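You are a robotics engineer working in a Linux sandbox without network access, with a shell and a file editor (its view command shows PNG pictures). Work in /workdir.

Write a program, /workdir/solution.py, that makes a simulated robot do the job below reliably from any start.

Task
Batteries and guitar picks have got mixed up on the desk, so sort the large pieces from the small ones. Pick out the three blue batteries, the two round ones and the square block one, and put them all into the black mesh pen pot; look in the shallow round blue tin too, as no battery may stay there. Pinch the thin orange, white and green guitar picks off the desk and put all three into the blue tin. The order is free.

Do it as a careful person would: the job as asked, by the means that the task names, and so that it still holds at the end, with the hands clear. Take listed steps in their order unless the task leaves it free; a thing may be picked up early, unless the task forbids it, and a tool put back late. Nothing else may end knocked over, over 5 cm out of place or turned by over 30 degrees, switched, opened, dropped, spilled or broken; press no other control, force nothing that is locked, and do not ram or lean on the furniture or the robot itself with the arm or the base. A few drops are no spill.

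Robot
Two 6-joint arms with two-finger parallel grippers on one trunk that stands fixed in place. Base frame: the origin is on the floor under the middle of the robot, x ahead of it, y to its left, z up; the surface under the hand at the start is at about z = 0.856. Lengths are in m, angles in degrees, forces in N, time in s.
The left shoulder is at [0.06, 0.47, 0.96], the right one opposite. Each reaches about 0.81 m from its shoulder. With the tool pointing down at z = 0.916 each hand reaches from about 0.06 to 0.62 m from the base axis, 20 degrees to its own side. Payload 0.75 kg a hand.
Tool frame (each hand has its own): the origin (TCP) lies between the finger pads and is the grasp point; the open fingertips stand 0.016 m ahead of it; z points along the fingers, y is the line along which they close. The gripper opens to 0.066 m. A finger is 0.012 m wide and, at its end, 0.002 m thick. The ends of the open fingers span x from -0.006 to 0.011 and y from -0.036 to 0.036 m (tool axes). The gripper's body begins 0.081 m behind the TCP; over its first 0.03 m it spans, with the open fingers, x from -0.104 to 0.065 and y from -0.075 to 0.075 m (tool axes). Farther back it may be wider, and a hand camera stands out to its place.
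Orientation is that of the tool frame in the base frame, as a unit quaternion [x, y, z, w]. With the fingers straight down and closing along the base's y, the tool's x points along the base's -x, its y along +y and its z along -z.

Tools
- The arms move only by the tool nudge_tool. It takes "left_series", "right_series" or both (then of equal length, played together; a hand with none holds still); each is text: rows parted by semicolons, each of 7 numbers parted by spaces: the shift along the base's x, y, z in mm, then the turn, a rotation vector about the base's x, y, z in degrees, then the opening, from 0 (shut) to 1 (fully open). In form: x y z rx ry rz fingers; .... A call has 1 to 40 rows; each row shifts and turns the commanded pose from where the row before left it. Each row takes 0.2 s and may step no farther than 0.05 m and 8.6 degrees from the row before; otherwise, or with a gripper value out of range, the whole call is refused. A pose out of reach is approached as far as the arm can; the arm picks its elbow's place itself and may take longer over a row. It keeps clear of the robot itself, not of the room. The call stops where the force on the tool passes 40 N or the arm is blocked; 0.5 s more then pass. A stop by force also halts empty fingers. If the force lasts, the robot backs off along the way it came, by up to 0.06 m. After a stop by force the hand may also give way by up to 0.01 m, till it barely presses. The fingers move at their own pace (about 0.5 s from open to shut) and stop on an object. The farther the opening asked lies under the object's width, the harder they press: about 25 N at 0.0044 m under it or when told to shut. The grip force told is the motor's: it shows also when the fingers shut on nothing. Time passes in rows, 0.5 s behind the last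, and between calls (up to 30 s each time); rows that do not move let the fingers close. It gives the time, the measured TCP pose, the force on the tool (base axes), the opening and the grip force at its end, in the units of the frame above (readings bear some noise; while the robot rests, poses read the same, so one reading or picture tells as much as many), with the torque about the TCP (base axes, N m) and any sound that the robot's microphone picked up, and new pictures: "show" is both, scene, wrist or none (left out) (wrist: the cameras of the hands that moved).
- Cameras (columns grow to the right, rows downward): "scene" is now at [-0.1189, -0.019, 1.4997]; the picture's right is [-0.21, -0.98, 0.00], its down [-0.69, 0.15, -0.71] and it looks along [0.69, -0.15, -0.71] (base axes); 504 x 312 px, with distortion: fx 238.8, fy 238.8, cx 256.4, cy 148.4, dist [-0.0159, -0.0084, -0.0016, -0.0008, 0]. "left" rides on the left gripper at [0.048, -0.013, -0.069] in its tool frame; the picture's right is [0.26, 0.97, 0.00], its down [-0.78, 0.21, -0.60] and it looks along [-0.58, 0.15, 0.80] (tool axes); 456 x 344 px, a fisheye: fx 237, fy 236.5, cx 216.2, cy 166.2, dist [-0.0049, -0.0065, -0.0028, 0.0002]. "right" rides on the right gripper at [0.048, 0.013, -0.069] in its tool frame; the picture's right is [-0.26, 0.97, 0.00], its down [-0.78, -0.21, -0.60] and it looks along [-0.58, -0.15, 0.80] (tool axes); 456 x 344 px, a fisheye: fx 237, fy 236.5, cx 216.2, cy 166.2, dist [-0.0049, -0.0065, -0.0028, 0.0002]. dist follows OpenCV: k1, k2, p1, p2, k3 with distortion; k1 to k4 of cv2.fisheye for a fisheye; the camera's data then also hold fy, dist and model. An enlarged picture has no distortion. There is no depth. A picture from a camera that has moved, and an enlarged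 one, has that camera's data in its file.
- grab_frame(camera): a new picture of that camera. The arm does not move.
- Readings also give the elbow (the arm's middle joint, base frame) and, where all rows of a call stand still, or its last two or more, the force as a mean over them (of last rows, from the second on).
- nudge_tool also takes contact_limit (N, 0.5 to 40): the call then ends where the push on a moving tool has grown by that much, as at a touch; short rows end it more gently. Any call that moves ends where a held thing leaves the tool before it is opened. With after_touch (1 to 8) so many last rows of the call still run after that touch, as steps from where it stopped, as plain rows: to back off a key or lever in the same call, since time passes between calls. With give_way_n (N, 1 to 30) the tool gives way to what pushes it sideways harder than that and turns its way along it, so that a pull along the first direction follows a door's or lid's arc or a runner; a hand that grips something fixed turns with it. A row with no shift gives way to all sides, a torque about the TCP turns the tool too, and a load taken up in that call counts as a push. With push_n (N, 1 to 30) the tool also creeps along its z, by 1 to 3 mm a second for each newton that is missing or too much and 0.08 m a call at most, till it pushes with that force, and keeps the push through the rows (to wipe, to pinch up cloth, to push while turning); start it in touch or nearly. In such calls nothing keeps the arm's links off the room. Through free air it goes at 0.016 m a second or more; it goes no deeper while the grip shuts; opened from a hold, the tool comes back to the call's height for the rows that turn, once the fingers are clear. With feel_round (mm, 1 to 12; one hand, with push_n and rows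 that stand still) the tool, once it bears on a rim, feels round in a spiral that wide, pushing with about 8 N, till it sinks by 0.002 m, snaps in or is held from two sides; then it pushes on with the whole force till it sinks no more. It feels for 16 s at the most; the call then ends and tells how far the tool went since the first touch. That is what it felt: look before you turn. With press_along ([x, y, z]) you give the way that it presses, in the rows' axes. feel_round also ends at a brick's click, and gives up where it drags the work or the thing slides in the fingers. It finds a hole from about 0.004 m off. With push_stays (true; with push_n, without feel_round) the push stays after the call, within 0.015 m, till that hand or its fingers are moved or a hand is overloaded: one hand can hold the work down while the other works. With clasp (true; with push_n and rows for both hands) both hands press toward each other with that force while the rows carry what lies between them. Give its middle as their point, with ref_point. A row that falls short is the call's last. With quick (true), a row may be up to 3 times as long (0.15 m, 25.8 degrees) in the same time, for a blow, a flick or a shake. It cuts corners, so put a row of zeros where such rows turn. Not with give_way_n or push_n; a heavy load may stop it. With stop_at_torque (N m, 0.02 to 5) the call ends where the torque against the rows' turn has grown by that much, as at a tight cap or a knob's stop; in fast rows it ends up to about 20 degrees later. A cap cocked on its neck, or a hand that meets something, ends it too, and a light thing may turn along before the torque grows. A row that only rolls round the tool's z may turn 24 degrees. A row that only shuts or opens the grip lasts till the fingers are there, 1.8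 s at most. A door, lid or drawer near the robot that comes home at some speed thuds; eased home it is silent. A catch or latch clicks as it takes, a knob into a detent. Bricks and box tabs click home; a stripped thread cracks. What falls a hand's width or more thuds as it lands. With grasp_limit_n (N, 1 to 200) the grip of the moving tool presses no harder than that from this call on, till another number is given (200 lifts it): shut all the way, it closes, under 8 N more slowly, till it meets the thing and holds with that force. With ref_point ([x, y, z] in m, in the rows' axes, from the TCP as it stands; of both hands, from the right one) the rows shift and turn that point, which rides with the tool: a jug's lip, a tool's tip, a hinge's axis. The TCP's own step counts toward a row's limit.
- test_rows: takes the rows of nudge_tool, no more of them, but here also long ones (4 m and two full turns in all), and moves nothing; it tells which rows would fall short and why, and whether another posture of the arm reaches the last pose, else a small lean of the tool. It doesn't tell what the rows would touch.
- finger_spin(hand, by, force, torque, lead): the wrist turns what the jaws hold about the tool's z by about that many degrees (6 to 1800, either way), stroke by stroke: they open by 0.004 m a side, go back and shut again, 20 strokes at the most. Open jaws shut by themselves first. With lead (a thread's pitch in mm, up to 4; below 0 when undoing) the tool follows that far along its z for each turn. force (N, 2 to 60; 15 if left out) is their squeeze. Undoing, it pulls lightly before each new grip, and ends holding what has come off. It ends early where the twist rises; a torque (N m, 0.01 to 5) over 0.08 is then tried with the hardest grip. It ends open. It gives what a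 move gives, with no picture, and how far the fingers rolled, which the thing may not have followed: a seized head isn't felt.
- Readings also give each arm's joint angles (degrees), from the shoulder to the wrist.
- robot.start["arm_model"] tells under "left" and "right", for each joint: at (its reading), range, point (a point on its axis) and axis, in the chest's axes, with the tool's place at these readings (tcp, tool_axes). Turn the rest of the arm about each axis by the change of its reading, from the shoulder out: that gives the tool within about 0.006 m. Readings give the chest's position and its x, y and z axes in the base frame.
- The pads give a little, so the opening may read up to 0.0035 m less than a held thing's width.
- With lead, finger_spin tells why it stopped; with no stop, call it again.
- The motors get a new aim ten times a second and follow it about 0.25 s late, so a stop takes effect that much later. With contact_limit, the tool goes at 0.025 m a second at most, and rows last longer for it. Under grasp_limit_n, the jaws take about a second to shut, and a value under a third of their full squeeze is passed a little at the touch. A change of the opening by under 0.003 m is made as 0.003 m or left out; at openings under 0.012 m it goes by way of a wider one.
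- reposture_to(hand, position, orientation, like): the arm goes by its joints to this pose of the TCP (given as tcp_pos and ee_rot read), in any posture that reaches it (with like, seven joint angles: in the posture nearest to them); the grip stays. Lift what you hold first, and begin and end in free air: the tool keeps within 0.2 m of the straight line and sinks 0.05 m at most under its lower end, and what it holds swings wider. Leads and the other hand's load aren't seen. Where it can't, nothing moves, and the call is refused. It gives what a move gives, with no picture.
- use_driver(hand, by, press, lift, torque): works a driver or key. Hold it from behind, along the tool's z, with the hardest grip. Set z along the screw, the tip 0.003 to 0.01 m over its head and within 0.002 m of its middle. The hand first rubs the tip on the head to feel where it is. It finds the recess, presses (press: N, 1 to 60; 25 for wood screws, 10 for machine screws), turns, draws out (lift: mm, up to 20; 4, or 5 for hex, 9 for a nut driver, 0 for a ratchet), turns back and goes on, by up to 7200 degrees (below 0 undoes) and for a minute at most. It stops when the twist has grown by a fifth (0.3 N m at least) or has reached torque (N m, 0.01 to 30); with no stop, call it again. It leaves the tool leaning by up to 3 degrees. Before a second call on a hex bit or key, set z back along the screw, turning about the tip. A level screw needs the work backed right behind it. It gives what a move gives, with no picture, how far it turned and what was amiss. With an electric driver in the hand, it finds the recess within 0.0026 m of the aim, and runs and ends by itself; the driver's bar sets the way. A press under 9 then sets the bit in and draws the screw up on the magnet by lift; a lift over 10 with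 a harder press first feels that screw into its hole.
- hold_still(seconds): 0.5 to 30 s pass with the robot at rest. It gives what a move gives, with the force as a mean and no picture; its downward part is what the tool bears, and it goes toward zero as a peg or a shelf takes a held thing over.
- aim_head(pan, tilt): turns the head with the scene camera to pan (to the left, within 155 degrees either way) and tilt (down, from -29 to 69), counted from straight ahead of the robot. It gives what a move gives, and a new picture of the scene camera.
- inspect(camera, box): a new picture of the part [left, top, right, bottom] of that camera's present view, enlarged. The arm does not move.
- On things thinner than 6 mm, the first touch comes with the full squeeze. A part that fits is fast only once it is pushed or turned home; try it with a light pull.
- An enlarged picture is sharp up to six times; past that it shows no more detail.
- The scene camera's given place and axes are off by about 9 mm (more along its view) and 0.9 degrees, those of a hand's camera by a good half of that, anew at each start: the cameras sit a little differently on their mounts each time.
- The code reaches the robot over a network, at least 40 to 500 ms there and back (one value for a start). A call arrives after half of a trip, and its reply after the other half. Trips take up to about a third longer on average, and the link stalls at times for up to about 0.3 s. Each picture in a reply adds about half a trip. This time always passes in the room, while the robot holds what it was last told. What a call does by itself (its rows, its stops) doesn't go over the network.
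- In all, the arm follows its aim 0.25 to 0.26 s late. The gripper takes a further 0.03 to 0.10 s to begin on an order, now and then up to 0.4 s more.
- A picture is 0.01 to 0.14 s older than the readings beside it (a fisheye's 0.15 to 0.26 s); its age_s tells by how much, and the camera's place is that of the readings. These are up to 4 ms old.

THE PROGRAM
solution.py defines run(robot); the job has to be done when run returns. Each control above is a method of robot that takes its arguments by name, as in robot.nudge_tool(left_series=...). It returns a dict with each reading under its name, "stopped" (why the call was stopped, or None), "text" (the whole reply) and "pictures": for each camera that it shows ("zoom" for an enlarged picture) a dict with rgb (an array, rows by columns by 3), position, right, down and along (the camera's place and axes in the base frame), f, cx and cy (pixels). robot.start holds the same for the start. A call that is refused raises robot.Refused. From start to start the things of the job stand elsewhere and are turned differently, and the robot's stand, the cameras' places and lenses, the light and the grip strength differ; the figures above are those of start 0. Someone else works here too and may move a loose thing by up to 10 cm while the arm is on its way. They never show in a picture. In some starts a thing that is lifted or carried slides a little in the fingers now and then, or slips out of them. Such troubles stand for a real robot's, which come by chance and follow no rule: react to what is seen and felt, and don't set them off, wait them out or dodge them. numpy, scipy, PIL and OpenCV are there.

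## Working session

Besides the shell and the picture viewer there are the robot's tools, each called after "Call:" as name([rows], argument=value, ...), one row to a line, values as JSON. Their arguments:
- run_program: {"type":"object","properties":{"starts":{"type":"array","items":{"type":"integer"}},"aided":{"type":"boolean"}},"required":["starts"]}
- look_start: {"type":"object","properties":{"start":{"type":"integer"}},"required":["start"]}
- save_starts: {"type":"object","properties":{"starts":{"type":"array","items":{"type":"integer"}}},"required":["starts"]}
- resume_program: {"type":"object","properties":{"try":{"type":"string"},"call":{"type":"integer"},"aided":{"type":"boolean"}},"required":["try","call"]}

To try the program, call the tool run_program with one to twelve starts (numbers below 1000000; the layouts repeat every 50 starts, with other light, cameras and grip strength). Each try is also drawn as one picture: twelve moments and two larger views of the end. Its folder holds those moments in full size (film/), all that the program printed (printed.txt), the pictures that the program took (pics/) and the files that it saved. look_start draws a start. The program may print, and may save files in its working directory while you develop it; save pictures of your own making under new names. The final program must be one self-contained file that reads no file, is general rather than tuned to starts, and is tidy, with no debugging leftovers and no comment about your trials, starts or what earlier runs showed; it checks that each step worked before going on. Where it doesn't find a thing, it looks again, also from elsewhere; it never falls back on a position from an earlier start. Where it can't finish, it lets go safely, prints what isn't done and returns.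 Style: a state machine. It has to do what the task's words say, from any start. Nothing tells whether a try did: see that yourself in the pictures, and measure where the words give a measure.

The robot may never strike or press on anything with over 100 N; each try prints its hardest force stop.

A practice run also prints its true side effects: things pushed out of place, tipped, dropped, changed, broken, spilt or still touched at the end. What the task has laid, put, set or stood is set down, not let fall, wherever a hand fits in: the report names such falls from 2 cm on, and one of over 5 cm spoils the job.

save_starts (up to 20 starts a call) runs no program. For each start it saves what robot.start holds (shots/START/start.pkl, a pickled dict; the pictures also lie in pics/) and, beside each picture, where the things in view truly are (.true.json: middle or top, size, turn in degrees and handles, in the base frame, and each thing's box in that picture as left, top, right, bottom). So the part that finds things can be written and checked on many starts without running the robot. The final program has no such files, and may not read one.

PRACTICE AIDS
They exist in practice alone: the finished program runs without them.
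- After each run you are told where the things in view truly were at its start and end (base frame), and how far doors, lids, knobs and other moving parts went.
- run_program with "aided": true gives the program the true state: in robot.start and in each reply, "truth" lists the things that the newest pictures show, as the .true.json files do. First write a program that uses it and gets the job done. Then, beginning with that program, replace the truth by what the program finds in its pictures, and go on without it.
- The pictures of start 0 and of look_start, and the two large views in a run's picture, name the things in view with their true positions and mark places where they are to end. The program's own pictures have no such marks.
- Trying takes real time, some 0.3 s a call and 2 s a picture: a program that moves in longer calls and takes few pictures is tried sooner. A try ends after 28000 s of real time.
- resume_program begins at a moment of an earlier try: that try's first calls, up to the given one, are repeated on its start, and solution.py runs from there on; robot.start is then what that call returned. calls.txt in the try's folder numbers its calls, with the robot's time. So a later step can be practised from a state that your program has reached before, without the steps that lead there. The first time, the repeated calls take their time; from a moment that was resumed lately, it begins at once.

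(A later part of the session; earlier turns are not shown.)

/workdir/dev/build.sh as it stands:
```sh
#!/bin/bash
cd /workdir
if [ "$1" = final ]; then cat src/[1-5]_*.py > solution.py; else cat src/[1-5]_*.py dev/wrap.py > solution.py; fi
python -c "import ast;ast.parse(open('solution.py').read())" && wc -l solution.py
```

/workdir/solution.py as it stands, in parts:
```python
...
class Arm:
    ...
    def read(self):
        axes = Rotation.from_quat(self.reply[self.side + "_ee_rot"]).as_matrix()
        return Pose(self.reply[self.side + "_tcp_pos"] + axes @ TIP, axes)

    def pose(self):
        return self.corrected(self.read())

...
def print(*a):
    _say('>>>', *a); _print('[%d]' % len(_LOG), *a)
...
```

```bash
cd /workdir && dev/build.sh final && awk 'length>120{print FILENAME": "FNR": "length}' solution.py; python -m pyflakes solution.py 2>&1 | head; python - <<'EOF'
import ast,re,collections
s=open('/workdir/solution.py').read(); t=ast.parse(s)
names=[n.name for n in ast.walk(t) if isinstance(n,(ast.FunctionDef,ast.ClassDef))]
names+=[x.id for n in t.body if isinstance(n,ast.Assign) for tg in n.targets for x in ast.walk(tg) if isinstance(x,ast.Name)]
names+=[n.attr for n in ast.walk(t) if isinstance(n,ast.Attribute) and isinstance(n.ctx,ast.Store)]
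names+=[a.asname or a.name for n in t.body if isinstance(n,(ast.Import,ast.ImportFrom)) for a in n.names]
print('once',[n for n in set(names) if len(re.findall(r'\b%s\b'%n,s))<2])
for f in ast.walk(t):
    if isinstance(f,ast.FunctionDef):
        st={n.id for n in ast.walk(f) if isinstance(n,ast.Name) and isinstance(n.ctx,ast.Store)}|{a.arg for a in f.args.args}
        ld={n.id for n in ast.walk(f) if isinstance(n,ast.Name) and isinstance(n.ctx,ast.Load)}
        if st-ld-{'_','self'}: print(f.name,st-ld)
EOF
grep -n -i "truth\|open(\|pickle\|debug\|trial" solution.py; sed -n '/^def clearance/,/^    def at/p' solution.py
```

```text
1693 solution.py
solution.py: 260: 121
python3.13: No module named pyflakes
once ['set_down', 'approach', 'recover', 'choose', 'carry', 'finish', 'prepare']
darkness {'blue', 'green'}
def clearance(points, thing, hollow=False, any_height=False):
    """The distance of the nearest point from a thing, or from its wall alone; below 0 inside."""
    local = (points - thing.place) @ rotation(UP * thing.yaw)
    side = np.hypot(*np.maximum(np.abs(local[:, :2]) - thing.shape.half, 0).T) - thing.shape.radius
    if hollow:
        side = np.maximum(-side - WALL[thing.kind], side - 0.012)
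    if any_height:
        return side.min()
    above = local[:, 2] - thing.shape.height
    return (np.hypot(np.maximum(side, 0), np.maximum(above, 0)) + np.minimum(np.maximum(side, above), 0)).min()


def hand_points(opening, load=None):
    return np.concatenate([both_fingers(opening), HOUSING] + ([] if load is None else [load]))


@dataclass(frozen=True, eq=False)
class Plan:
    """A pose in which to work on a thing, and the straight way into it from above."""

    arm: Arm
    about: Thing             # the thing to take or slide, or what to leave it in
    pose: Pose
    way: np.ndarray          # the step back along the way for each metre of height
    hover: float             # the height at which the way begins
    opening: float
    cost: float
    grip: tuple = None       # for taking: one of the shape's grips ...
    load: np.ndarray = None  # ... and the thing's corners in the hand's frame
    goal: Thing = None       # for sliding: the thing as it is to lie
    aside: float = 0.0       # the spin that gives the hand's camera a good view

    def at(self, height):
```

```bash
cd /workdir && awk 'length>120{print FILENAME": "FNR": "length}' src/*.py; grep -n "def adjust" -A4 src/1_base.py; wc -l src/*.py solution.py
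```

```text
src/1_base.py: 260: 121
259:    def adjust(self, view, pixels, places, tolerance, expected, spread):
260-        """Move the view so that the pixels fall on their places, yet stay near its expected pose. Returns the errors."""
261-        rays = view.bearing(pixels)
262-        so_far = np.concatenate([rotation_vector(view.axes @ expected.axes.T), view.eye - expected.tip])
263-
   310 src/1_base.py
   313 src/2_things.py
   290 src/3_arm.py
   324 src/4_plan.py
   456 src/5_job.py
  1693 solution.py
  3386 total
```

```bash
cd /workdir && python3 - <<'E'
import sys; sys.path.insert(0,'dev'); from sub import sub
sub('src/1_base.py','"""Move the view so that the pixels fall on their places, yet stay near its expected pose. Returns the errors."""','"""Move the view till the pixels fall on their places, keeping near its expected pose. Returns the errors."""')
E
dev/build.sh final; awk 'length>120{print FILENAME": "FNR": "length}' solution.py; python3 -c "import ast;ast.parse(open('solution.py').read())"; sed -n 1,320p solution.py
```

```text
1693 solution.py
"""Sort the batteries into the pen pot and the guitar picks into the tin.

The head camera's enlarged pictures are merged into a map of the desk, and the things are found
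on it by fitting their outlines. The arms' readings are too far off for such small things, so each
hand finds its true pose by matching the desk's grain in its own camera against the map. A battery
is grasped from above. A pick is too thin for that: it is slid under the fingertips until its point
stands out over the desk's front edge, and is pinched there by its faces. A state machine
(class Job) fetches one thing after the other and checks every step.

Lengths are in metres and angles in radians. A hand's pose is the point between the ends of its
fingertips together with the tool's axes, both in the map's frame.
"""
import math
from collections import Counter
from dataclasses import dataclass, replace
from enum import Enum, auto
from itertools import product
from typing import Callable, NamedTuple

import cv2
import numpy as np
from scipy.optimize import least_squares
from scipy.spatial.transform import Rotation

DEG = math.pi / 180
DESK = 0.856
UP = np.array([0.0, 0.0, 1.0])


# ---------------------------------------------------------------------------------------------
# Geometry and pictures

def rotation(vector):
    return cv2.Rodrigues(np.asarray(vector, float))[0]


def rotation_vector(matrix):
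    return Rotation.from_matrix(matrix).as_rotvec()


def wrapped(angle):
    return (angle + math.pi) % (2 * math.pi) - math.pi


def distance(a, b):
    return float(np.linalg.norm(np.subtract(a, b)))


def blur(image, sigma):
    return cv2.GaussianBlur(image, (0, 0), sigma)


def sample(image, pixels, outside=np.nan):
    """The image's values at an array (rows, columns, 2) of pixel positions."""
    return cv2.remap(image, pixels.astype(np.float32), None, cv2.INTER_LINEAR, borderValue=(outside,) * 3)


class Pose(NamedTuple):
    tip: np.ndarray
    axes: np.ndarray

    def placed(self, points):
        return points @ self.axes.T + self.tip

    def own(self, points):
        return (points - self.tip) @ self.axes


class View:
    """A picture with its camera's pose and lens (pinhole, or fisheye where `bend` is given)."""

    def __init__(self, rgb, eye, axes, focal, centre, bend=None):
        self.rgb = rgb.astype(np.float32)
        self.eye, self.axes = np.array(eye, float), axes
        self.focal, self.centre, self.bend = np.array(focal), np.array(centre), bend
        self.clear = np.ones(rgb.shape[:2], bool)       # where it shows the room
        self.band = np.zeros(rgb.shape[:2], bool)       # where it shows the white band under the desk's edge

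    @classmethod
    def of(cls, picture):
        u, _, vt = np.linalg.svd(np.stack([picture["right"], picture["down"], picture["along"]], 1))
        bend = picture["dist"] if picture.get("model") == "fisheye" else None
        return cls(picture["rgb"], picture["position"], u @ vt, (picture["f"], picture.get("fy", picture["f"])),
                   (picture["cx"], picture["cy"]), bend)

    def stretch(self, angle):
        square = angle * angle
        return 1 + square * np.polyval(self.bend[::-1], square)

    def project(self, points):
        ray = (points - self.eye) @ self.axes
        if self.bend is None:
            return ray[..., :2] / np.maximum(ray[..., 2:], 1e-6) * self.focal + self.centre
        side = np.hypot(ray[..., :1], ray[..., 1:2]) + 1e-12
        angle = np.minimum(np.arctan2(side, ray[..., 2:]), 1.5)
        return ray[..., :2] / side * angle * self.stretch(angle) * self.focal + self.centre

    def bearing(self, pixels):
        """Unit rays through pixels, in the camera's axes."""
        flat = (np.asarray(pixels, float) - self.centre) / self.focal
        radius = np.linalg.norm(flat, axis=-1, keepdims=True) + 1e-12
        angle = np.arctan(radius)
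        if self.bend is not None:
            for _ in range(6):
                angle = radius / self.stretch(angle)
        return np.concatenate([flat / radius * np.sin(angle), np.cos(angle)], -1)

    def on_level(self, pixels, z=DESK):
        return meet_level(self.eye, self.bearing(pixels) @ self.axes.T, z)

    def silhouette(self, points, margin):
        """Mask of the pixels that a convex body covers, grown by a margin in pixels."""
        mask = np.zeros(self.clear.shape, np.uint8)
        hull = cv2.convexHull(np.round(self.project(points)).astype(np.int32))
        cv2.fillConvexPoly(mask, hull, 1)
        cv2.polylines(mask, [hull], True, 1, 2 * margin + 1)
        return mask > 0


def meet_level(eye, rays, z=DESK):
    """Where rays from the eye meet a level plane below it."""
    return eye + rays * (z - eye[2]) / np.minimum(rays[..., 2:], -0.02)


class Grid:
    """A raster on the desk; its rows run with x and its columns with y."""

    def __init__(self, corner, shape, pitch):
        self.corner, self.shape, self.pitch = np.array(corner), shape, pitch

    def place(self, cells):
        xy = self.corner + np.asarray(cells, float)[..., ::-1] * self.pitch
        return np.concatenate([xy, np.full(xy.shape[:-1] + (1,), DESK)], -1)

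    def points(self):
        return self.place(np.stack(np.meshgrid(np.arange(self.shape[1]), np.arange(self.shape[0])), -1))

    def view(self, rgb, eye):
        """A picture on this raster, as the view of a camera at the eye that looks straight down."""
        axes = np.array([[0.0, 1, 0], [1, 0, 0], [0, 0, -1]])
        focal = (eye[2] - DESK) / self.pitch
        return View(rgb, eye, axes, (focal, focal), (eye[:2] - self.corner)[::-1] / self.pitch)


# ---------------------------------------------------------------------------------------------
# The map of the desk, and finding a hand's camera on it

def grain(gray, valid):
    """The fine pattern of a picture, freed from light and shadow."""
    weight = valid.astype(np.float32)

    def smooth(image, sigma):
        return blur(image * weight, sigma) / np.maximum(blur(weight, sigma), 1e-3)

    level = np.log(np.where(valid, gray, 0) + 20)
    detail = (smooth(level, 0.8) - smooth(level, 5)) * weight
    return detail / np.sqrt(smooth(detail ** 2, 10) + 0.012 ** 2)


def peak_offset(before, peak, after):
    return (before - after) / (2 * (before - 2 * peak + after) - 1e-9)


class DeskMap:
    """The desk from above at a millimetre a cell, as the head camera sees it."""

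    GRID = Grid((0.24, -0.47), (580, 940), 0.001)
    POINTS = GRID.points()

    def __init__(self, robot):
        self.robot = robot
        self.tilt = np.eye(3)
        self.scene = View.of(robot.aim_head(pan=0, tilt=45)["pictures"]["scene"])
        self.tiles = self.view = self.grain = self.known = None
        self.edge = None        # a frame on the front edge, with x into the desk and y along the edge

    def photograph(self):
        corners = self.scene.project(np.array(list(product((0.255, 0.78), (-0.42, 0.40), (DESK,)))))
        low, high = corners.min(0), corners.max(0)
        size = (high - low) / (3, 2) + 10
        self.tiles = []
        for left, top in product(*(np.linspace(low[k], high[k] - size[k], 3 - k) for k in (0, 1))):
            box = [float(edge) for edge in (left, top, left + size[0], top + size[1])]
            self.tiles.append(View.of(self.robot.inspect(camera="scene", box=box)["pictures"]["zoom"]))
        self.merge()

    def merge(self):
        total, weights = 0, 0
        eye = self.tiles[0].eye
        for tile in self.tiles:
            pixels = tile.project(eye + (self.POINTS - eye) @ self.tilt)
            inset = np.minimum(pixels, np.array(tile.clear.shape[::-1]) - 1 - pixels).min(-1)
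            weight = np.clip(inset - 1, 0, 40).astype(np.float32)
            total, weights = total + sample(tile.rgb, pixels, 0) * weight[..., None], weights + weight
        self.view = self.GRID.view(total / np.maximum(weights, 1e-6)[..., None], eye)
        self.view.clear = weights > 0

    def learn(self):
        """Take the desk's front edge and its grain from the present map."""
        self.find_edge()
        self.known = self.view.clear & (self.edge.own(self.POINTS)[..., 0] > 0.001)
        self.grain = grain(self.view.rgb.mean(2), self.known)
        self.mark_band(self.view)

    def mark_band(self, view):
        for y in np.arange(-0.4, 0.4, 0.04):
            band = np.array(list(product((0,), (y, y + 0.04), (0, -0.02))))
            view.band |= view.silhouette(self.edge.placed(band), 1)

    def find_edge(self):
        """Find the desk's front edge by the white band under it: first its lower border, then its upper one."""
        gray = np.where(self.view.clear, blur(self.view.rgb.mean(2), 0.6), np.nan)
        xs, ys = np.meshgrid(np.arange(0.245, 0.35, 0.00025), np.linspace(-0.25, 0.35, 150))

        def rises(slope):
            lines = np.stack([xs + slope * ys, ys, np.full_like(xs, DESK)], -1)
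            return np.nan_to_num(np.gradient(sample(gray, self.view.project(lines)), axis=1))

        slope = max(np.linspace(-0.06, 0.06, 161), key=lambda slope: np.percentile(rises(slope), 25, axis=0).max())
        first = np.percentile(rises(slope), 25, axis=0).argmax() + 28
        steps = np.median(rises(slope), axis=0)[first:first + 40] ** 2
        weights = np.maximum(steps - steps.max() / 3, 0)
        x = xs[0, first:first + 40] @ weights / weights.sum()
        self.edge = Pose(np.array([x, 0, DESK]), rotation(UP * -math.atan(slope)))

    def match(self, view, search, half, count, least):
        """Pairs of a pixel of a hand's view and the place on the map that has the same grain."""
        centre = (view.eye[:2] + 0.05 * view.axes[:2, 2] - self.GRID.corner) / self.GRID.pitch
        (top, left), (bottom, right) = np.clip([centre - 300, centre + 300], 0, self.GRID.shape).astype(int)
        points = self.POINTS[top:bottom, left:right]
        pixels = view.project(points)
        gray = sample(np.where(view.clear, blur(view.rgb.mean(2), 0.6), np.nan), pixels)
        footprint = ((points - view.eye) ** 2).sum(2) / (view.eye[2] - DESK) / view.focal[0]
        valid = np.isfinite(gray) & (footprint < 0.0035)
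        pattern = grain(gray, valid)
        valid &= self.known[top:bottom, left:right]
        whole = cv2.erode(valid.astype(np.uint8), np.ones((2 * half + 1,) * 2, np.uint8), borderValue=0)
        cells = np.argwhere(whole[::10, ::10]) * 10
        seen, places = [], []
        for row, col in cells[np.linspace(0, len(cells) - 1, min(count, len(cells))).astype(int)]:
            patch = pattern[row - half:row + half + 1, col - half:col + half + 1]
            reach = half + search
            first_row, first_col = max(0, top + row - reach), max(0, left + col - reach)
            window = self.grain[first_row:top + row + reach + 1, first_col:left + col + reach + 1]
            scores = cv2.matchTemplate(window, patch, cv2.TM_CCOEFF_NORMED)
            _, best, _, (u, v) = cv2.minMaxLoc(scores)
            if best > least and 0 < u < scores.shape[1] - 1 and 0 < v < scores.shape[0] - 1:
                seen.append(pixels[row, col])
                places.append((first_col + half + u + peak_offset(*scores[v, u - 1:u + 2]),
                               first_row + half + v + peak_offset(*scores[v - 1:v + 2, u])))
        return np.reshape(seen, (-1, 2)), self.GRID.place(np.reshape(places, (-1, 2)))

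    @staticmethod
    def misfit(view, rays, places, change):
        """How far the rays land from their places once the view is turned and shifted."""
        axes = rotation(change[:3]) @ view.axes
        return (meet_level(view.eye + change[3:], rays @ axes.T) - places)[:, :2]

    def adjust(self, view, pixels, places, tolerance, expected, spread):
        """Move the view till the pixels fall on their places, keeping near its expected pose. Returns the errors."""
        rays = view.bearing(pixels)
        so_far = np.concatenate([rotation_vector(view.axes @ expected.axes.T), view.eye - expected.tip])

        def residuals(change):
            errors = self.misfit(view, rays, places, change).ravel() / tolerance
            return np.concatenate([np.sign(errors) * np.sqrt(np.log1p(errors ** 2)), (so_far + change) / spread])

        change = least_squares(residuals, np.zeros(6), x_scale=[1, 1, 1, 0.1, 0.1, 0.1]).x
        errors = np.linalg.norm(self.misfit(view, rays, places, change), axis=1)
        view.axes, view.eye = rotation(change[:3]) @ view.axes, view.eye + change[3:]
        return errors

    def locate(self, view, gone):
        """Correct the pose of a hand's view. Returns the matched pairs, or None if they are too few.

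        The farther the hand has gone since it was last located, the farther off its pose may be.
        """
        expected, spread = Pose(view.eye, view.axes), (0.04 + gone) ** 2 * np.repeat((1.1, 0.35), 3)
        if gone > 0.06:
            pixels, places = self.match(view, search=45, half=18, count=120, least=0.35)
            if len(pixels) < 8:
                return None
            guess = view.on_level(pixels)
            agree = cv2.findHomography(guess[:, :2] * 1000, places[:, :2] * 1000, cv2.RANSAC, 3.0, maxIters=3000)[1]
            self.adjust(view, pixels[agree[:, 0] > 0], places[agree[:, 0] > 0], 0.004, expected, spread)
        for search, share in ((8, 0.35), (4, 0.55)):
            pixels, places = self.match(view, search, half=12, count=250, least=0.45)
            good = self.adjust(view, pixels, places, 0.001, expected, spread) < 0.0015
            if good.sum() < max(20, share * len(good)):
                view.eye, view.axes = expected
                return None
        return pixels[good], places[good]

    def level(self, sightings):
        """Find the head camera's error in tilt from located hand views, as (view, pixels, places)."""
        eye = self.view.eye
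        rays = [view.bearing(pixels) for view, pixels, _ in sightings]

        def residuals(x):
            tilt = rotation([x[0], x[1], 0])
            return 1000 * np.concatenate([
                self.misfit(view, ray, meet_level(eye, (places - eye) @ tilt.T), change).ravel()
                for (view, _, places), ray, change in zip(sightings, rays, x[2:].reshape(-1, 6))])

        x = least_squares(residuals, np.zeros(2 + 6 * len(rays)), loss="cauchy", f_scale=0.5, x_scale="jac").x
        self.tilt = rotation([x[0], x[1], 0]) @ self.tilt
        self.merge()
        self.learn()


# ---------------------------------------------------------------------------------------------
# The things of the job, and finding them in a view

@dataclass(frozen=True, eq=False)
class Shape:
    """One way that a thing can rest, in its own frame, which has its origin under its middle."""

    faces: tuple             # corners of each convex part that bears the thing's colour
    body: np.ndarray         # corners of all that it may take up
    half: tuple              # seen from above it fits in this rectangle ...
```

```bash
cd /workdir && sed -n 320,640p solution.py
```

```text
    half: tuple              # seen from above it fits in this rectangle ...
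    radius: float            # ... grown by this radius
    yaws: int = 1            # steps of 15 degrees until it looks the same again
    grips: tuple = ()        # (direction to close along, width there, cost)
    grip_height: float = 0.0

    @property
    def height(self):
        return self.body[:, 2].max()


def ring(radius, count=32):
    angles = np.linspace(0, 2 * math.pi, count, endpoint=False)
    return radius * np.stack([np.cos(angles), np.sin(angles)], 1)


def prism(outline, *heights):
    return np.array([(x, y, z) for x, y in outline for z in heights])


def cup_shape(radius, *bands):
    """A cup is known by the solid bands of its wall, each given by its lower and upper height."""
    return Shape(tuple(prism(ring(radius), *band) for band in bands), prism(ring(radius), 0, bands[-1][1]),
                 (0, 0), radius)


def cell_shape():
    """A round battery is known by its blue sleeve; its bare cap may be at either end."""
    def rod(length):
        return prism(ring(0.007, 16) + (0, 0.007), -length / 2, length / 2)[:, [2, 0, 1]]

    return Shape((rod(0.037),), rod(0.060), (0.023, 0), 0.007, 12, ((90 * DEG, 0.014, 0),), 0.0035)


def block_shape(length, width, height, grip_height):
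    outline = np.array(list(product((-0.5, 0.5), repeat=2))) * (length, width)
    grips = ((90 * DEG, width, 0), (0, length, 0.5 if length < 0.03 else 6))
    return Shape((prism(outline, 0, height),), prism(outline * 1.05, 0, height + 0.003),
                 (length / 2, width / 2), 0.001, 12, grips, grip_height)


def pick_shape(side):
    """A pick on one side (1) or the other (-1), with its point along x."""
    radii = np.array([17.5, 13.9, 11.2, 9.8, 9.3, 9.4, 10.4, 12.3, 15.0, 15.3, 13.8, 12.3,
                      11.6, 12.0, 12.7, 13.1, 13.3, 12.8, 11.9, 11.0, 10.6, 11.0, 12.1, 14.7]) / 1000
    corners = prism(ring(1, 24) * radii[:, None] * (1, side), 0, 0.0012)
    return Shape((corners,), corners, (0, 0), 0.015, 24)


@dataclass(frozen=True, eq=False)
class Kind:
    name: str
    shapes: tuple
    colour: Callable         # a measure made of red, green and blue ...
    level: float             # ... that is over this on the thing
    step: float              # ... and lower by this much or more around it
    least: float             # the score that counts as found ...
    again: float             # ... and as still there, in a hand's view
    spot: tuple = None       # size and height of the patch that stands out most; the pot is sought by its rings
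    slack: float = 0.01      # how far that patch may be off the thing's middle
    plain: bool = False      # it has one even colour
    count: int = 1


def darkness(red, green, blue):
    """High on what is solid and black, or blue like the pot's contents; a mesh's wires are too thin to count."""
    return -np.log(cv2.morphologyEx(red, cv2.MORPH_CLOSE, np.ones((3, 3))) + 15)


def tealness(red, green, blue):
    return (green + blue - 2 * red) / (green + blue + 30)


def blueness(red, green, blue):
    """High on the batteries' blue, but not on the tin's, which is greener."""
    return (blue - np.maximum(red, green) - 0.5 * np.abs(green - red)) / (np.maximum(blue, red) + 25)


def pick_kind(name, colour, level, step):
    return Kind(name + " pick", (pick_shape(-1), pick_shape(1)), colour, level, step, 0.7, 0.5, (0.004, 0), 0.006,
                plain=True)


MAP_SCALES = (1, 0.985, 1.015)      # the head camera's height is not known any better
POT = Kind("pen pot", tuple(cup_shape(0.0404 * scale, (0, 0.01), (0.0905 * scale, 0.0982 * scale))
                            for scale in MAP_SCALES), darkness, -5.0, 0.15, 0.55, 0.5)
TIN = Kind("tin", (cup_shape(0.040, (0, 0.022)),), tealness, 0.2, 0.25, 0.6, 0.45, (0.02, 0.011), 0.024)
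CELL = Kind("round battery", (cell_shape(),), blueness, 0.08, 0.15, 0.6, 0.25, (0.007, 0.007), 0.016, count=2)
BLOCK = Kind("block battery", (block_shape(0.026, 0.017, 0.045, 0.028), block_shape(0.045, 0.026, 0.017, 0.005),
                               block_shape(0.045, 0.017, 0.026, 0.008)),
             blueness, 0.1, 0.15, 0.7, 0.5, (0.011, 0.018), 0.02)
BATTERIES = (CELL, BLOCK)
ORANGE = pick_kind("orange", lambda red, green, blue: 0.7 * red + 0.3 * green - blue, 50, 35)
GREEN = pick_kind("green", lambda red, green, blue: green - np.maximum(red, blue), 30, 40)
WHITE = pick_kind("white", lambda red, green, blue: np.minimum(blue, red + 15), 80, 16)
PICKS = (ORANGE, GREEN, WHITE)
WALL = {POT: 0.005, TIN: 0.002}
TIN_FLOOR = DESK + 0.004


@dataclass(frozen=True, eq=False)
class Thing:
    kind: Kind
    shape: Shape
    place: np.ndarray        # under its middle
    yaw: float = 0.0
    score: float = 0.0

    def placed(self, points):
        return points @ rotation(UP * self.yaw).T + self.place

    def body(self):
        return self.placed(self.shape.body)

    def apart(self, other):
        return distance(self.place[:2], other.place[:2])

    def inside(self, cup):
        return cup is not None and self.apart(cup) < cup.shape.radius


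def best_of(things):
    return max(things, key=lambda thing: thing.score, default=None)


def outline_of(corners):
    """Evenly spaced points round a polygon of pixels, and the outward normals there."""
    sides = np.roll(corners, -1, 0) - corners
    lengths = np.hypot(*sides.T) + 1e-6
    ends = np.cumsum(lengths)
    stops = (np.arange(48) + 0.5) / 48 * ends[-1]
    side = np.searchsorted(ends, stops)
    along = sides[side] / lengths[side, None]
    return corners[side] + along * (stops - ends[side] + lengths[side])[:, None], along[:, ::-1] * (1, -1)


class Finder:
    """Fits things of one kind to a view by the step in colour along their outline."""

    SEED_PITCH = 0.002
    SEED_POINTS = Grid((0.27, -0.45), (235, 440), SEED_PITCH).points()

    def __init__(self, view, kind, pot=None, tin=None, shaded=False):
        self.view, self.kind, self.tin = view, kind, tin
        self.level = kind.level - shaded * kind.step
        self.image = blur(kind.colour(*cv2.split(view.rgb)), 0.6)
        self.image[~view.clear | view.band & (kind is WHITE)] = np.nan
        in_the_way = tin if kind is POT else None if kind is TIN else pot
        if in_the_way is not None:
            self.image[view.silhouette(in_the_way.body(), 1)] = np.nan

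    def corners(self, thing, face):
        """The polygon that a face of a thing fills in the view; a round battery's sleeve has no ends to it."""
        if thing.kind is not CELL:
            return cv2.convexHull(self.view.project(thing.placed(face)).astype(np.float32))[:, 0]
        end, radius, _ = face.max(0)
        _, y, z = (self.view.eye - thing.place) @ rotation(UP * thing.yaw)
        angles = math.atan2(z - radius, y) + np.linspace(-90, 90, 9) * DEG
        arc = radius * np.stack([np.cos(angles), 1 + np.sin(angles)], 1)
        sleeve = np.concatenate([prism(arc, end), prism(arc[::-1], -end)])[:, [2, 0, 1]]
        return self.view.project(thing.placed(sleeve))

    def probes(self, thing):
        """Pixels on three rings (well inside, inside and outside the outline), and pixels per metre."""
        edge, outward = np.concatenate([outline_of(self.corners(thing, face)) for face in thing.shape.faces], axis=1)
        depth = self.view.eye - thing.place
        scale = self.view.focal[0] / (depth[2] if self.view.bend is None else np.linalg.norm(depth))
        outward *= max(1.4, 0.0012 * scale)
        return np.concatenate([edge - 2.5 * outward, edge - outward, edge + outward]), scale

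    def rate(self, probes):
        """For each row of probes: near 1 on the thing, near 0 elsewhere or where most of it is hidden."""
        kind = self.kind
        deep, inside, outside = np.split(sample(self.image, probes), 3, axis=1)
        marks = np.tanh((inside - outside - 1.5 * kind.plain * np.abs(inside - deep)) / kind.step)
        seen = np.maximum(np.isfinite(marks).sum(1), 0.42 * marks.shape[1])
        return np.nansum(marks, 1) / seen * np.minimum(2 * (deep > self.level).sum(1) / seen, 1)

    def rated(self, thing):
        return replace(thing, score=float(self.rate(self.probes(thing)[0][None])[0]))

    def in_sight(self, thing):
        """The share of the thing's outline that the view can show."""
        return np.isfinite(sample(self.image, self.probes(thing)[0][None])).mean()

    def moved(self, thing, xy, yaw):
        in_tin = self.tin is not None and self.kind not in WALL and distance(xy, self.tin.place[:2]) < 0.036
        return replace(thing, place=np.append(xy, TIN_FLOOR if in_tin else DESK), yaw=yaw)

    def slide(self, thing, slack):
        """The best place within the slack, without turning the thing."""
        probes, scale = self.probes(thing)
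        steps = np.arange(-slack, slack + 1e-6, 0.001 if thing.shape.yaws == 1 else 0.002) * scale
        shifts = np.stack(np.meshgrid(steps, steps), -1).reshape(-1, 1, 2)
        scores = self.rate(probes + shifts)
        middle = thing.place + UP * thing.shape.height / 2
        place = self.view.on_level(self.view.project(middle) + shifts[scores.argmax(), 0], middle[2])
        return replace(self.moved(thing, place[:2], thing.yaw), score=scores.max())

    def polish(self, thing):
        best = self.rated(thing)
        moves = np.concatenate([np.eye(3), -np.eye(3)]) * (1, 1, 60)
        for step in (0.002, 0.001, 0.0005, 0.00025):
            for _ in range(6):
                better = best_of(self.rated(self.moved(best, best.place[:2] + move[:2], best.yaw + move[2]))
                                 for move in moves * step if best.shape.yaws > 1 or not move[2])
                if better.score <= best.score:
                    break
                best = better
        return best

    def refit(self, thing):
        """The thing again, close to where it is taken to be."""
        return best_of([self.polish(thing), self.polish(self.slide(thing, 0.008))])

    def fits_at(self, xy):
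        """For each shape of the kind, the best fit about a place."""
        fits = []
        for shape in self.kind.shapes:
            rough = [self.slide(self.moved(Thing(self.kind, shape, None), xy, k * 15 * DEG), self.kind.slack)
                     for k in range(shape.yaws)]
            rough.sort(key=lambda fit: -fit.score)
            fits.append(best_of(map(self.polish, rough[:2])))
        return fits

    def ring_seeds(self):
        """The places where a cup's bands stand out most, each as a ring at its own height."""
        shape, points = self.kind.shapes[0], self.SEED_POINTS
        beyond = np.hypot(*np.mgrid[-26:27, -26:27]) * self.SEED_PITCH - shape.radius
        on, around = np.exp(-((beyond + 0.0015) / 0.002) ** 2), np.exp(-((beyond - 0.006) / 0.003) ** 2)
        stands_out = 0
        for face in shape.faces:
            plan = sample(self.image, self.view.project(points + UP * face[:, 2].mean()))
            stands_out += cv2.filter2D(np.nan_to_num(plan, nan=self.kind.level), -1,
                                       on / on.sum() - around / around.sum(), borderType=cv2.BORDER_REPLICATE)
        peaks = stands_out == cv2.dilate(stands_out, np.ones((11, 11)))
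        return points[peaks][np.argsort(-stands_out[peaks])[:3], :2]

    def seeds(self):
        """The places where the kind's colour stands out most."""
        view, kind, points = self.view, self.kind, self.SEED_POINTS
        plan = sample(self.image, view.project(points))
        valid = np.isfinite(plan) & (np.linalg.norm(points - view.eye, axis=2) < 3 * (view.eye[2] - DESK))
        plan = np.where(valid, np.maximum(plan, kind.level), np.float32(kind.level))
        sigma = kind.spot[0] / self.SEED_PITCH
        mean, around = blur(plan, sigma), blur(plan, 3 * sigma)
        if kind.plain:
            stands_out = mean - 0.4 * around - 2 * np.sqrt(np.maximum(blur(plan ** 2, sigma) - mean ** 2, 0))
        else:
            stands_out = mean - around
        peaks = stands_out == cv2.dilate(stands_out, np.ones((int(4 * sigma) | 1,) * 2))
        peaks &= valid & (mean > kind.level + 0.03 * kind.step)
        best = points[peaks][np.argsort(-stands_out[peaks])[:16]]
        return meet_level(view.eye, best - view.eye, DESK + kind.spot[1])[:, :2]

    def may_be_cable(self, thing):
        """Whether a fit may lie on a blue cable or its plug: little of it is blue, or the blue runs on beyond it."""
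        view = self.view
        covered = self.image[view.silhouette(thing.placed(thing.shape.faces[0]), 0)]
        if (covered > self.kind.level).sum() < 0.3 * covered.size:
            return True
        if thing.kind is not CELL or thing.inside(self.tin):
            return False
        if view.bend is not None and (distance(view.eye, thing.place) > 0.34 or self.in_sight(thing) < 0.8):
            return True
        along, across = np.meshgrid(np.linspace(-0.042, 0.042, 85), np.linspace(-0.02, 0.02, 41))
        points = thing.placed(np.stack([along, across, np.full_like(along, 0.005)], -1))
        strip, middle = np.nan_to_num(sample(self.image, view.project(points))), np.s_[14:27, 27:58]
        blue = strip > max(0.35 * np.percentile(strip[middle], 80), 0.12)
        patches = cv2.connectedComponents(blue.astype(np.uint8))[1]
        return np.intersect1d(patches[middle], patches[:, [0, -1]]).any()

    def search(self):
        """All good fits of the kind in the view."""
        seeds = self.seeds() if self.kind.spot else self.ring_seeds()
        fits = [fit for xy in seeds for fit in self.fits_at(xy) if fit.score > self.kind.least]
        return [fit for fit in fits if not (self.kind in BATTERIES and self.may_be_cable(fit))]


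def steadied(cell, fit):
    """A round battery's place after a new fit; a hand sees it end on, so the fit says little along it."""
    axes = rotation(UP * cell.yaw)
    shift = (fit.place - cell.place) @ axes
    if abs(shift[0]) > 0.016 or abs(shift[1]) > 0.004:
        return fit
    return replace(fit, place=cell.place + axes @ (shift * (0.1, 0.5, 1)), yaw=0.7 * cell.yaw + 0.3 * fit.yaw)


def find_loose_things(view, kinds, pot, tin):
    """The batteries and picks of these kinds that a view shows outside the pot; each spot goes to what fits best."""
    def merit(fit):
        return fit.score + 0.12 * (fit.shape is BLOCK.shapes[0])

    rivals = [*BATTERIES, *(kind for kind in kinds if kind in PICKS)]
    found = []
    for fit in sorted((fit for kind in rivals for fit in Finder(view, kind, pot, tin).search()), key=merit)[::-1]:
        middle = np.round(view.project(fit.body().mean(0))).astype(int)
        column, row = np.clip(middle, 0, np.array(view.clear.shape[::-1]) - 1)
        taken = any(view.silhouette(other.placed(other.shape.faces[0]), 2)[row, column] for other in found)
        if not taken and not fit.inside(pot) and sum(other.kind is fit.kind for other in found) < fit.kind.count:
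            found.append(fit)
    return [thing for thing in found if thing.kind in kinds]


# ---------------------------------------------------------------------------------------------
# The gripper's shape, and finding its camera's place on it

TIP = np.array([0.001, 0.0, 0.016])     # the fingertips' ends, from the tool's origin
FULL_OPENING = 0.066
DOWN = np.diag([-1.0, 1.0, -1.0])


def tool_axes(heading, lean=0.0, roll=0.0, spin=0.0):
    """Fingers that point down, leaning out along the heading and rolled to its left.

    They close across the heading unless they are spun about themselves.
    """
    return rotation(UP * heading) @ rotation([roll, 0, 0]) @ rotation([0, -lean, 0]) @ rotation(UP * spin) @ DOWN


def finger_points(opening, side):
```

```bash
cd /workdir && sed -n 640,930p solution.py
```

```text
def finger_points(opening, side):
    back = np.linspace(0, 0.09, 16)
    half = np.interp(back, (0, 0.051, 0.073, 0.082), (0.005, 0.0205, 0.029, 0.026))
    inner = opening / 2 + 0.085 * back
    outer = opening / 2 + np.interp(back, (0, 0.055, 0.09), (0.0015, 0.0245, 0.028))
    return np.concatenate([np.stack([k * half, side * y, -back], 1) for k in (-1, 0, 1) for y in (inner, outer)])


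def both_fingers(opening):
    return np.concatenate([finger_points(opening, -1), finger_points(opening, 1)])


def plate(x_range, y_half, back):
    return prism(product(np.linspace(*x_range, 5), np.linspace(-y_half, y_half, 7)), -back)


HOUSING = np.concatenate([plate((-0.035, 0.035), 0.075, 0.091), plate((0.035, 0.068), 0.03, 0.082),
                          plate((-0.104, -0.035), 0.045, 0.097), prism(ring(0.045, 12), -0.14, -0.18, -0.216)])


def fingertip_outline(opening, side):
    """Points and tangents of a fingertip's outline as the hand's camera sees it."""
    outer = np.array([0.005, side * (opening / 2 + 0.00145), 0])
    near = np.array([0.005, side * opening / 2, 0])
    far = np.array([-0.0049, side * (opening / 2 - 0.0001), -0.00045])
    chain = [outer + (0.0037, side * 0.0062, -0.016), outer, near, far, far + (-0.0054, side * 0.0016, -0.016)]
    points, tangents = [], []
    for start, end, count in zip(chain, chain[1:], (14, 2, 12, 12)):
        points.append(start + (np.arange(count)[:, None] + 0.5) / count * (end - start))
        tangents.append(np.tile((end - start) / distance(start, end), (count, 1)))
    return np.concatenate(points), np.concatenate(tangents)


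def fit_fingertips(view, opening):
    """Correct a view's pose, given in the hand's frame, by the dark fingertips. Tells whether they fit."""
    gray = view.rgb.mean(2)
    level = np.log(blur(gray, 0.7) + 15)
    zoom = view.focal[0] / 237

    def outline(side):
        points, tangents = fingertip_outline(opening, side)
        pixels = view.project(points)
        normals = (view.project(points + 1e-4 * tangents) - pixels)[:, ::-1] * (1, -1)
        normals *= np.sign(((pixels - pixels.mean(0)) * normals).sum()) / np.hypot(*normals.T)[:, None]
        return points, pixels, normals

    def solve(errors):
        eye, axes = view.eye, view.axes

        def residuals(x):
            view.eye, view.axes = eye + x[:3], rotation([x[3], 0, x[4]]) @ axes
            return np.concatenate([errors(), x[3:] / 0.002])

        return residuals(least_squares(residuals, np.zeros(5), loss="soft_l1", x_scale=0.01).x)[:-2]

    for reach in (int(34 * zoom), int(6 * zoom)):
        ends, seen = [], []
        for points, pixels, normals in map(outline, (-1, 1)):
            size = (2 * reach + 1,) * 2
            scores = sum(np.tanh((cv2.getRectSubPix(level, size, tuple(pixel + step))
                                  - cv2.getRectSubPix(level, size, tuple(pixel - step))) / 0.7)
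                         for pixel, step in zip(pixels, 1.5 * zoom * normals))
            ends.append(points[14:16].mean(0))
            seen.append(pixels[14:16].mean(0) + cv2.minMaxLoc(scores)[3] - reach)
        solve(lambda: 0.2 * (view.project(np.array(ends)) - seen).ravel())
    steps = np.arange(-12, 13) * 0.25 * math.sqrt(zoom)
    for _ in range(2):
        points, pixels, normals = map(np.concatenate, zip(outline(-1), outline(1)))
        rises = np.maximum(np.diff(sample(gray, pixels[:, None] + steps[:, None] * normals[:, None], 0)), 0)
        edges = (rises ** 2 @ (steps[1:] + steps[:-1]) / 2) / ((rises ** 2).sum(1) + 1e-6)
        sharp = rises.sum(1) > 25
        if sharp.mean() < 0.7:
            return False
        misses = solve(lambda: 3 * (((view.project(points) - pixels) * normals).sum(1) - edges)[sharp]) / 3
    return np.sqrt(np.mean(misses ** 2)) < 0.4 * zoom


# ---------------------------------------------------------------------------------------------
# An arm

UPPER_ARM, FOREARM, HAND = 0.3059, 0.300, 0.200
WRIST_TO_TOOL = np.array([[0.0, 0, 1], [0, 1, 0], [-1, 0, 0]])
JOINT_PLAY = np.array([0.1, 0.8, 0.4, 0.15, 0.15, 0.15]) * DEG     # by which friction holds a joint back


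class Trouble(Exception):
    """A step did not go as it should."""


def forearm_axes(joints):
    return rotation(UP * joints[0]) @ rotation([0, joints[2] - joints[1], 0])


def with_wrist(joints, axes):
    """The waist, shoulder and elbow angles given, followed by the wrist angles that give these tool axes."""
    m = forearm_axes(joints).T @ axes @ WRIST_TO_TOOL.T
    return np.array([*joints[:3], math.atan2(m[1, 0], -m[2, 0]), math.acos(np.clip(m[0, 0], -1, 1)),
                     math.atan2(m[0, 1], m[0, 2])])


def eased(count):
    steps = np.arange(1, count + 1) / count
    return steps * steps * (3 - 2 * steps)


class Arm:
    def __init__(self, robot, side, desk):
        self.robot, self.side, self.desk = robot, side, desk
        self.sign = 1 if side == "left" else -1
        self.shoulder = np.array([0.06, 0.47 * self.sign, 0.96])
        self.reply = robot.start
        self.spin = self.sign * 90 * DEG                    # for a pinch by the faces, with the camera high
        self.grip = 1.0
        self.play = np.zeros(6)                             # from -1 to 1: the way each joint last went
        self.shift, self.turn = np.zeros(3), np.eye(3)      # from the pose as read to the true one
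        self.load = None                                    # corners of the held thing, in the hand's frame
        self.pairs = None                                   # grain matches of the latest view
        self.fixed = Pose(np.zeros(3), DOWN)                # the pose as read when the hand was last located
        view, read = View.of(robot.start["pictures"][side]), self.read()
        self.camera = Pose(read.own(view.eye), read.axes.T @ view.axes)

    def read(self):
        axes = Rotation.from_quat(self.reply[self.side + "_ee_rot"]).as_matrix()
        return Pose(self.reply[self.side + "_tcp_pos"] + axes @ TIP, axes)

    def pose(self):
        return self.corrected(self.read())

    def corrected(self, read):
        return Pose(read.tip + self.shift, self.turn @ read.axes)

    @property
    def opening(self):
        return self.reply[self.side + "_gripper_width"]

    def heading_to(self, place):
        return math.atan2(place[1] - self.shoulder[1], place[0] - self.shoulder[0])

    def wrist(self, pose):
        """The wrist's centre, from the shoulder."""
        return pose.tip - self.shift - self.turn.T @ pose.axes @ (TIP + UP * HAND) - self.shoulder

    def stretch(self, pose):
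        return float(np.linalg.norm(self.wrist(pose)))

    def joints(self, pose):
        x, y, z = self.wrist(pose)
        span = min(math.hypot(x, y, z), 0.595)
        rise = math.acos((UPPER_ARM ** 2 + span ** 2 - FOREARM ** 2) / (2 * UPPER_ARM * span))
        bend = math.acos((span ** 2 - UPPER_ARM ** 2 - FOREARM ** 2) / (2 * UPPER_ARM * FOREARM))
        return with_wrist([math.atan2(y, x), math.atan2(z, math.hypot(x, y)) + rise, bend], self.turn.T @ pose.axes)

    def tool(self, joints):
        """The tool's origin and axes, as they would be read at these joint angles."""
        forearm = forearm_axes(joints)
        axes = (forearm @ rotation([joints[3], 0, 0]) @ rotation([0, joints[4], 0]) @ rotation([joints[5], 0, 0])
                @ WRIST_TO_TOOL)
        elbow = rotation(UP * joints[0]) @ [UPPER_ARM * math.cos(joints[1]), 0, UPPER_ARM * math.sin(joints[1])]
        return self.shoulder + elbow + FOREARM * forearm[:, 0] + HAND * axes[:, 2], axes

    def pose_at(self, joints):
        origin, axes = self.tool(joints)
        return self.corrected(Pose(origin + axes @ TIP, axes))

    def lifted(self, joints, rise, fold=0.0):
        """These angles with the arm raised at the shoulder and drawn in at the elbow, the tool turned as before."""
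        return with_wrist(joints[:3] + (0, rise + fold / 2, fold), self.tool(joints)[1])

    def play_rows(self, rows, look):
        """Send rows of shifts and turns; with look, returns the located view at their end."""
        rows = list(rows) + [np.zeros(6)] * (2 if look else 1)
        for first in range(0, len(rows), 40):
            series = ";".join(" ".join("%.3f" % value for value in (*row[:3] * 1000, *row[3:] / DEG, self.grip))
                              for row in rows[first:first + 40])
            show = "wrist" if look and first + 40 >= len(rows) else "none"
            before = self.opening
            self.reply = self.robot.nudge_tool(**{self.side + "_series": series}, show=show)
            stopped = self.reply["stopped"] or ""
            if stopped:
                self.play[:] = 0
            if self.load is not None and ("left the tool" in stopped or self.opening < min(before - 0.005, 0.008)):
                self.load = None
                raise Trouble("the %s hand has lost its load" % self.side)
            if stopped:
                raise Trouble("the %s arm was %s" % (self.side, stopped))
        return self.locate(self.reply["pictures"][self.side]) if look else None

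    def follow(self, path, look=False):
        """Go through joint angles, a row each, leading every joint by its play in the way that it goes."""
        here = self.joints(self.pose())
        origin, axes = self.tool(here + self.play * JOINT_PLAY)
        rows = []
        for joints in path:
            self.play = np.clip(self.play + (joints - here) / (0.04 * DEG), -1, 1)
            next_origin, next_axes = self.tool(joints + self.play * JOINT_PLAY)
            shift, turn = next_origin - origin, rotation_vector(next_axes @ axes.T)
            parts = 1 + int(max(np.linalg.norm(shift) / 0.048, np.linalg.norm(turn) / (8.4 * DEG)))
            rows += [np.concatenate([shift, turn]) / parts] * parts
            here, origin, axes = joints, next_origin, next_axes
        return self.play_rows(rows, look)

    def swing(self, stops, look=False):
        """Go by the joints through these angles, easing in and out of each."""
        here, path = self.joints(self.pose()), []
        for stop in stops:
            start, end = self.pose_at(here), self.pose_at(stop)
            count = 2 + int(max(distance(start.tip, end.tip) / 0.026, np.abs(stop - here).max() / (5.5 * DEG)))
            path += [here + share * (stop - here) for share in eased(count)]
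            here = stop
        return self.follow(path, look)

    def glide(self, *poses, look=False, pace=0.008):
        """Go slowly and straight from pose to pose."""
        path = []
        for (tip, axes), goal in zip((self.pose(), *poses), poses):
            turn = rotation_vector(goal.axes @ axes.T)
            count = 2 + int(max(distance(tip, goal.tip) / pace, np.linalg.norm(turn) / (3 * DEG)))
            path += [self.joints(Pose(tip + share * (goal.tip - tip), rotation(share * turn) @ axes))
                     for share in eased(count)]
        return self.follow(path, look)

    def settle(self, goal, tolerance):
        """Glide to a pose, and again while the hand falls short but is not blocked. Returns the distance left."""
        left = math.inf
        for _ in range(3):
            self.glide(goal)
            before, left = left, distance(self.pose().tip, goal.tip)
            if left < tolerance or left > max(0.8 * before, 0.008):
                break
        return left

    def set_opening(self, opening):
        """The opening that the fingers take with the next move."""
        self.grip = float(np.clip(opening / FULL_OPENING, 0, 1))

    def work_fingers(self, opening):
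        self.set_opening(opening)
        self.play_rows([np.zeros(6)] * 3, look=False)

    def locate(self, picture):
        """Turn a picture of the hand's camera into a view on the map, and correct the hand's pose by it."""
        view, pose, read = View.of(picture), self.pose(), self.read()
        view.eye, view.axes = pose.placed(self.camera.tip), pose.axes @ self.camera.axes
        rows, columns = np.indices(view.clear.shape)
        view.clear = np.hypot(columns - view.centre[0], rows - view.centre[1]) < 230
        for part in (finger_points(self.opening, -1), finger_points(self.opening, 1), self.load):
            if part is not None:
                view.clear &= ~view.silhouette(pose.placed(part), 8)
        gone = distance(read.tip, self.fixed.tip) + 0.1 * distance(read.axes, self.fixed.axes)
        self.pairs = self.desk.locate(view, gone)
        if self.pairs is not None:
            self.fixed = read
            axes = view.axes @ self.camera.axes.T
            self.shift, self.turn = view.eye - axes @ self.camera.tip - read.tip, axes @ read.axes.T
        self.desk.mark_band(view)
        return view

    def look(self):
        return self.locate(self.robot.grab_frame(camera=self.side)["pictures"][self.side])

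    def calibrate(self):
        """Find where the camera sits on the hand, from the open fingertips against the desk."""
        view = View.of(self.robot.start["pictures"][self.side])
        view.eye, view.axes = self.camera
        middle = view.project(np.array([0, 0, -0.003]))
        box = [float(edge) for edge in (*middle - 120, *middle + 120)]
        view = View.of(self.robot.inspect(camera=self.side, box=box)["pictures"]["zoom"])
        view.eye, view.axes = self.camera
        fits = fit_fingertips(view, self.opening)
        if fits:
            self.camera = Pose(view.eye, view.axes)
        return fits


# ---------------------------------------------------------------------------------------------
# Planning: where to take and leave a thing, and the way there

HOVER = 0.04                # over a grasp
OVER_ALL = 0.135            # a height at which nothing on the desk is in the way
CARRY_HEIGHT = 0.042
RACKS = 0.76                # where they begin, in x
BERTHS = np.linspace(-0.21, 0.25, 24)     # places along the front edge at which a pick can be pinched
BERTH_INSET = 0.022         # from the edge to a pick's middle, before its last slide
LEAST_INSET = 0.003         # the same, at which it still lies safely
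LONGEST_STROKE = 0.13
TURN_RATE = 800 * DEG       # by which a pick can be turned for each metre that it slides
PINCH_PITCH = 30 * DEG      # of the fingers, below level
PINCH_GAP = 0.0015          # by which the lower fingertip passes the edge


def clearance(points, thing, hollow=False, any_height=False):
```

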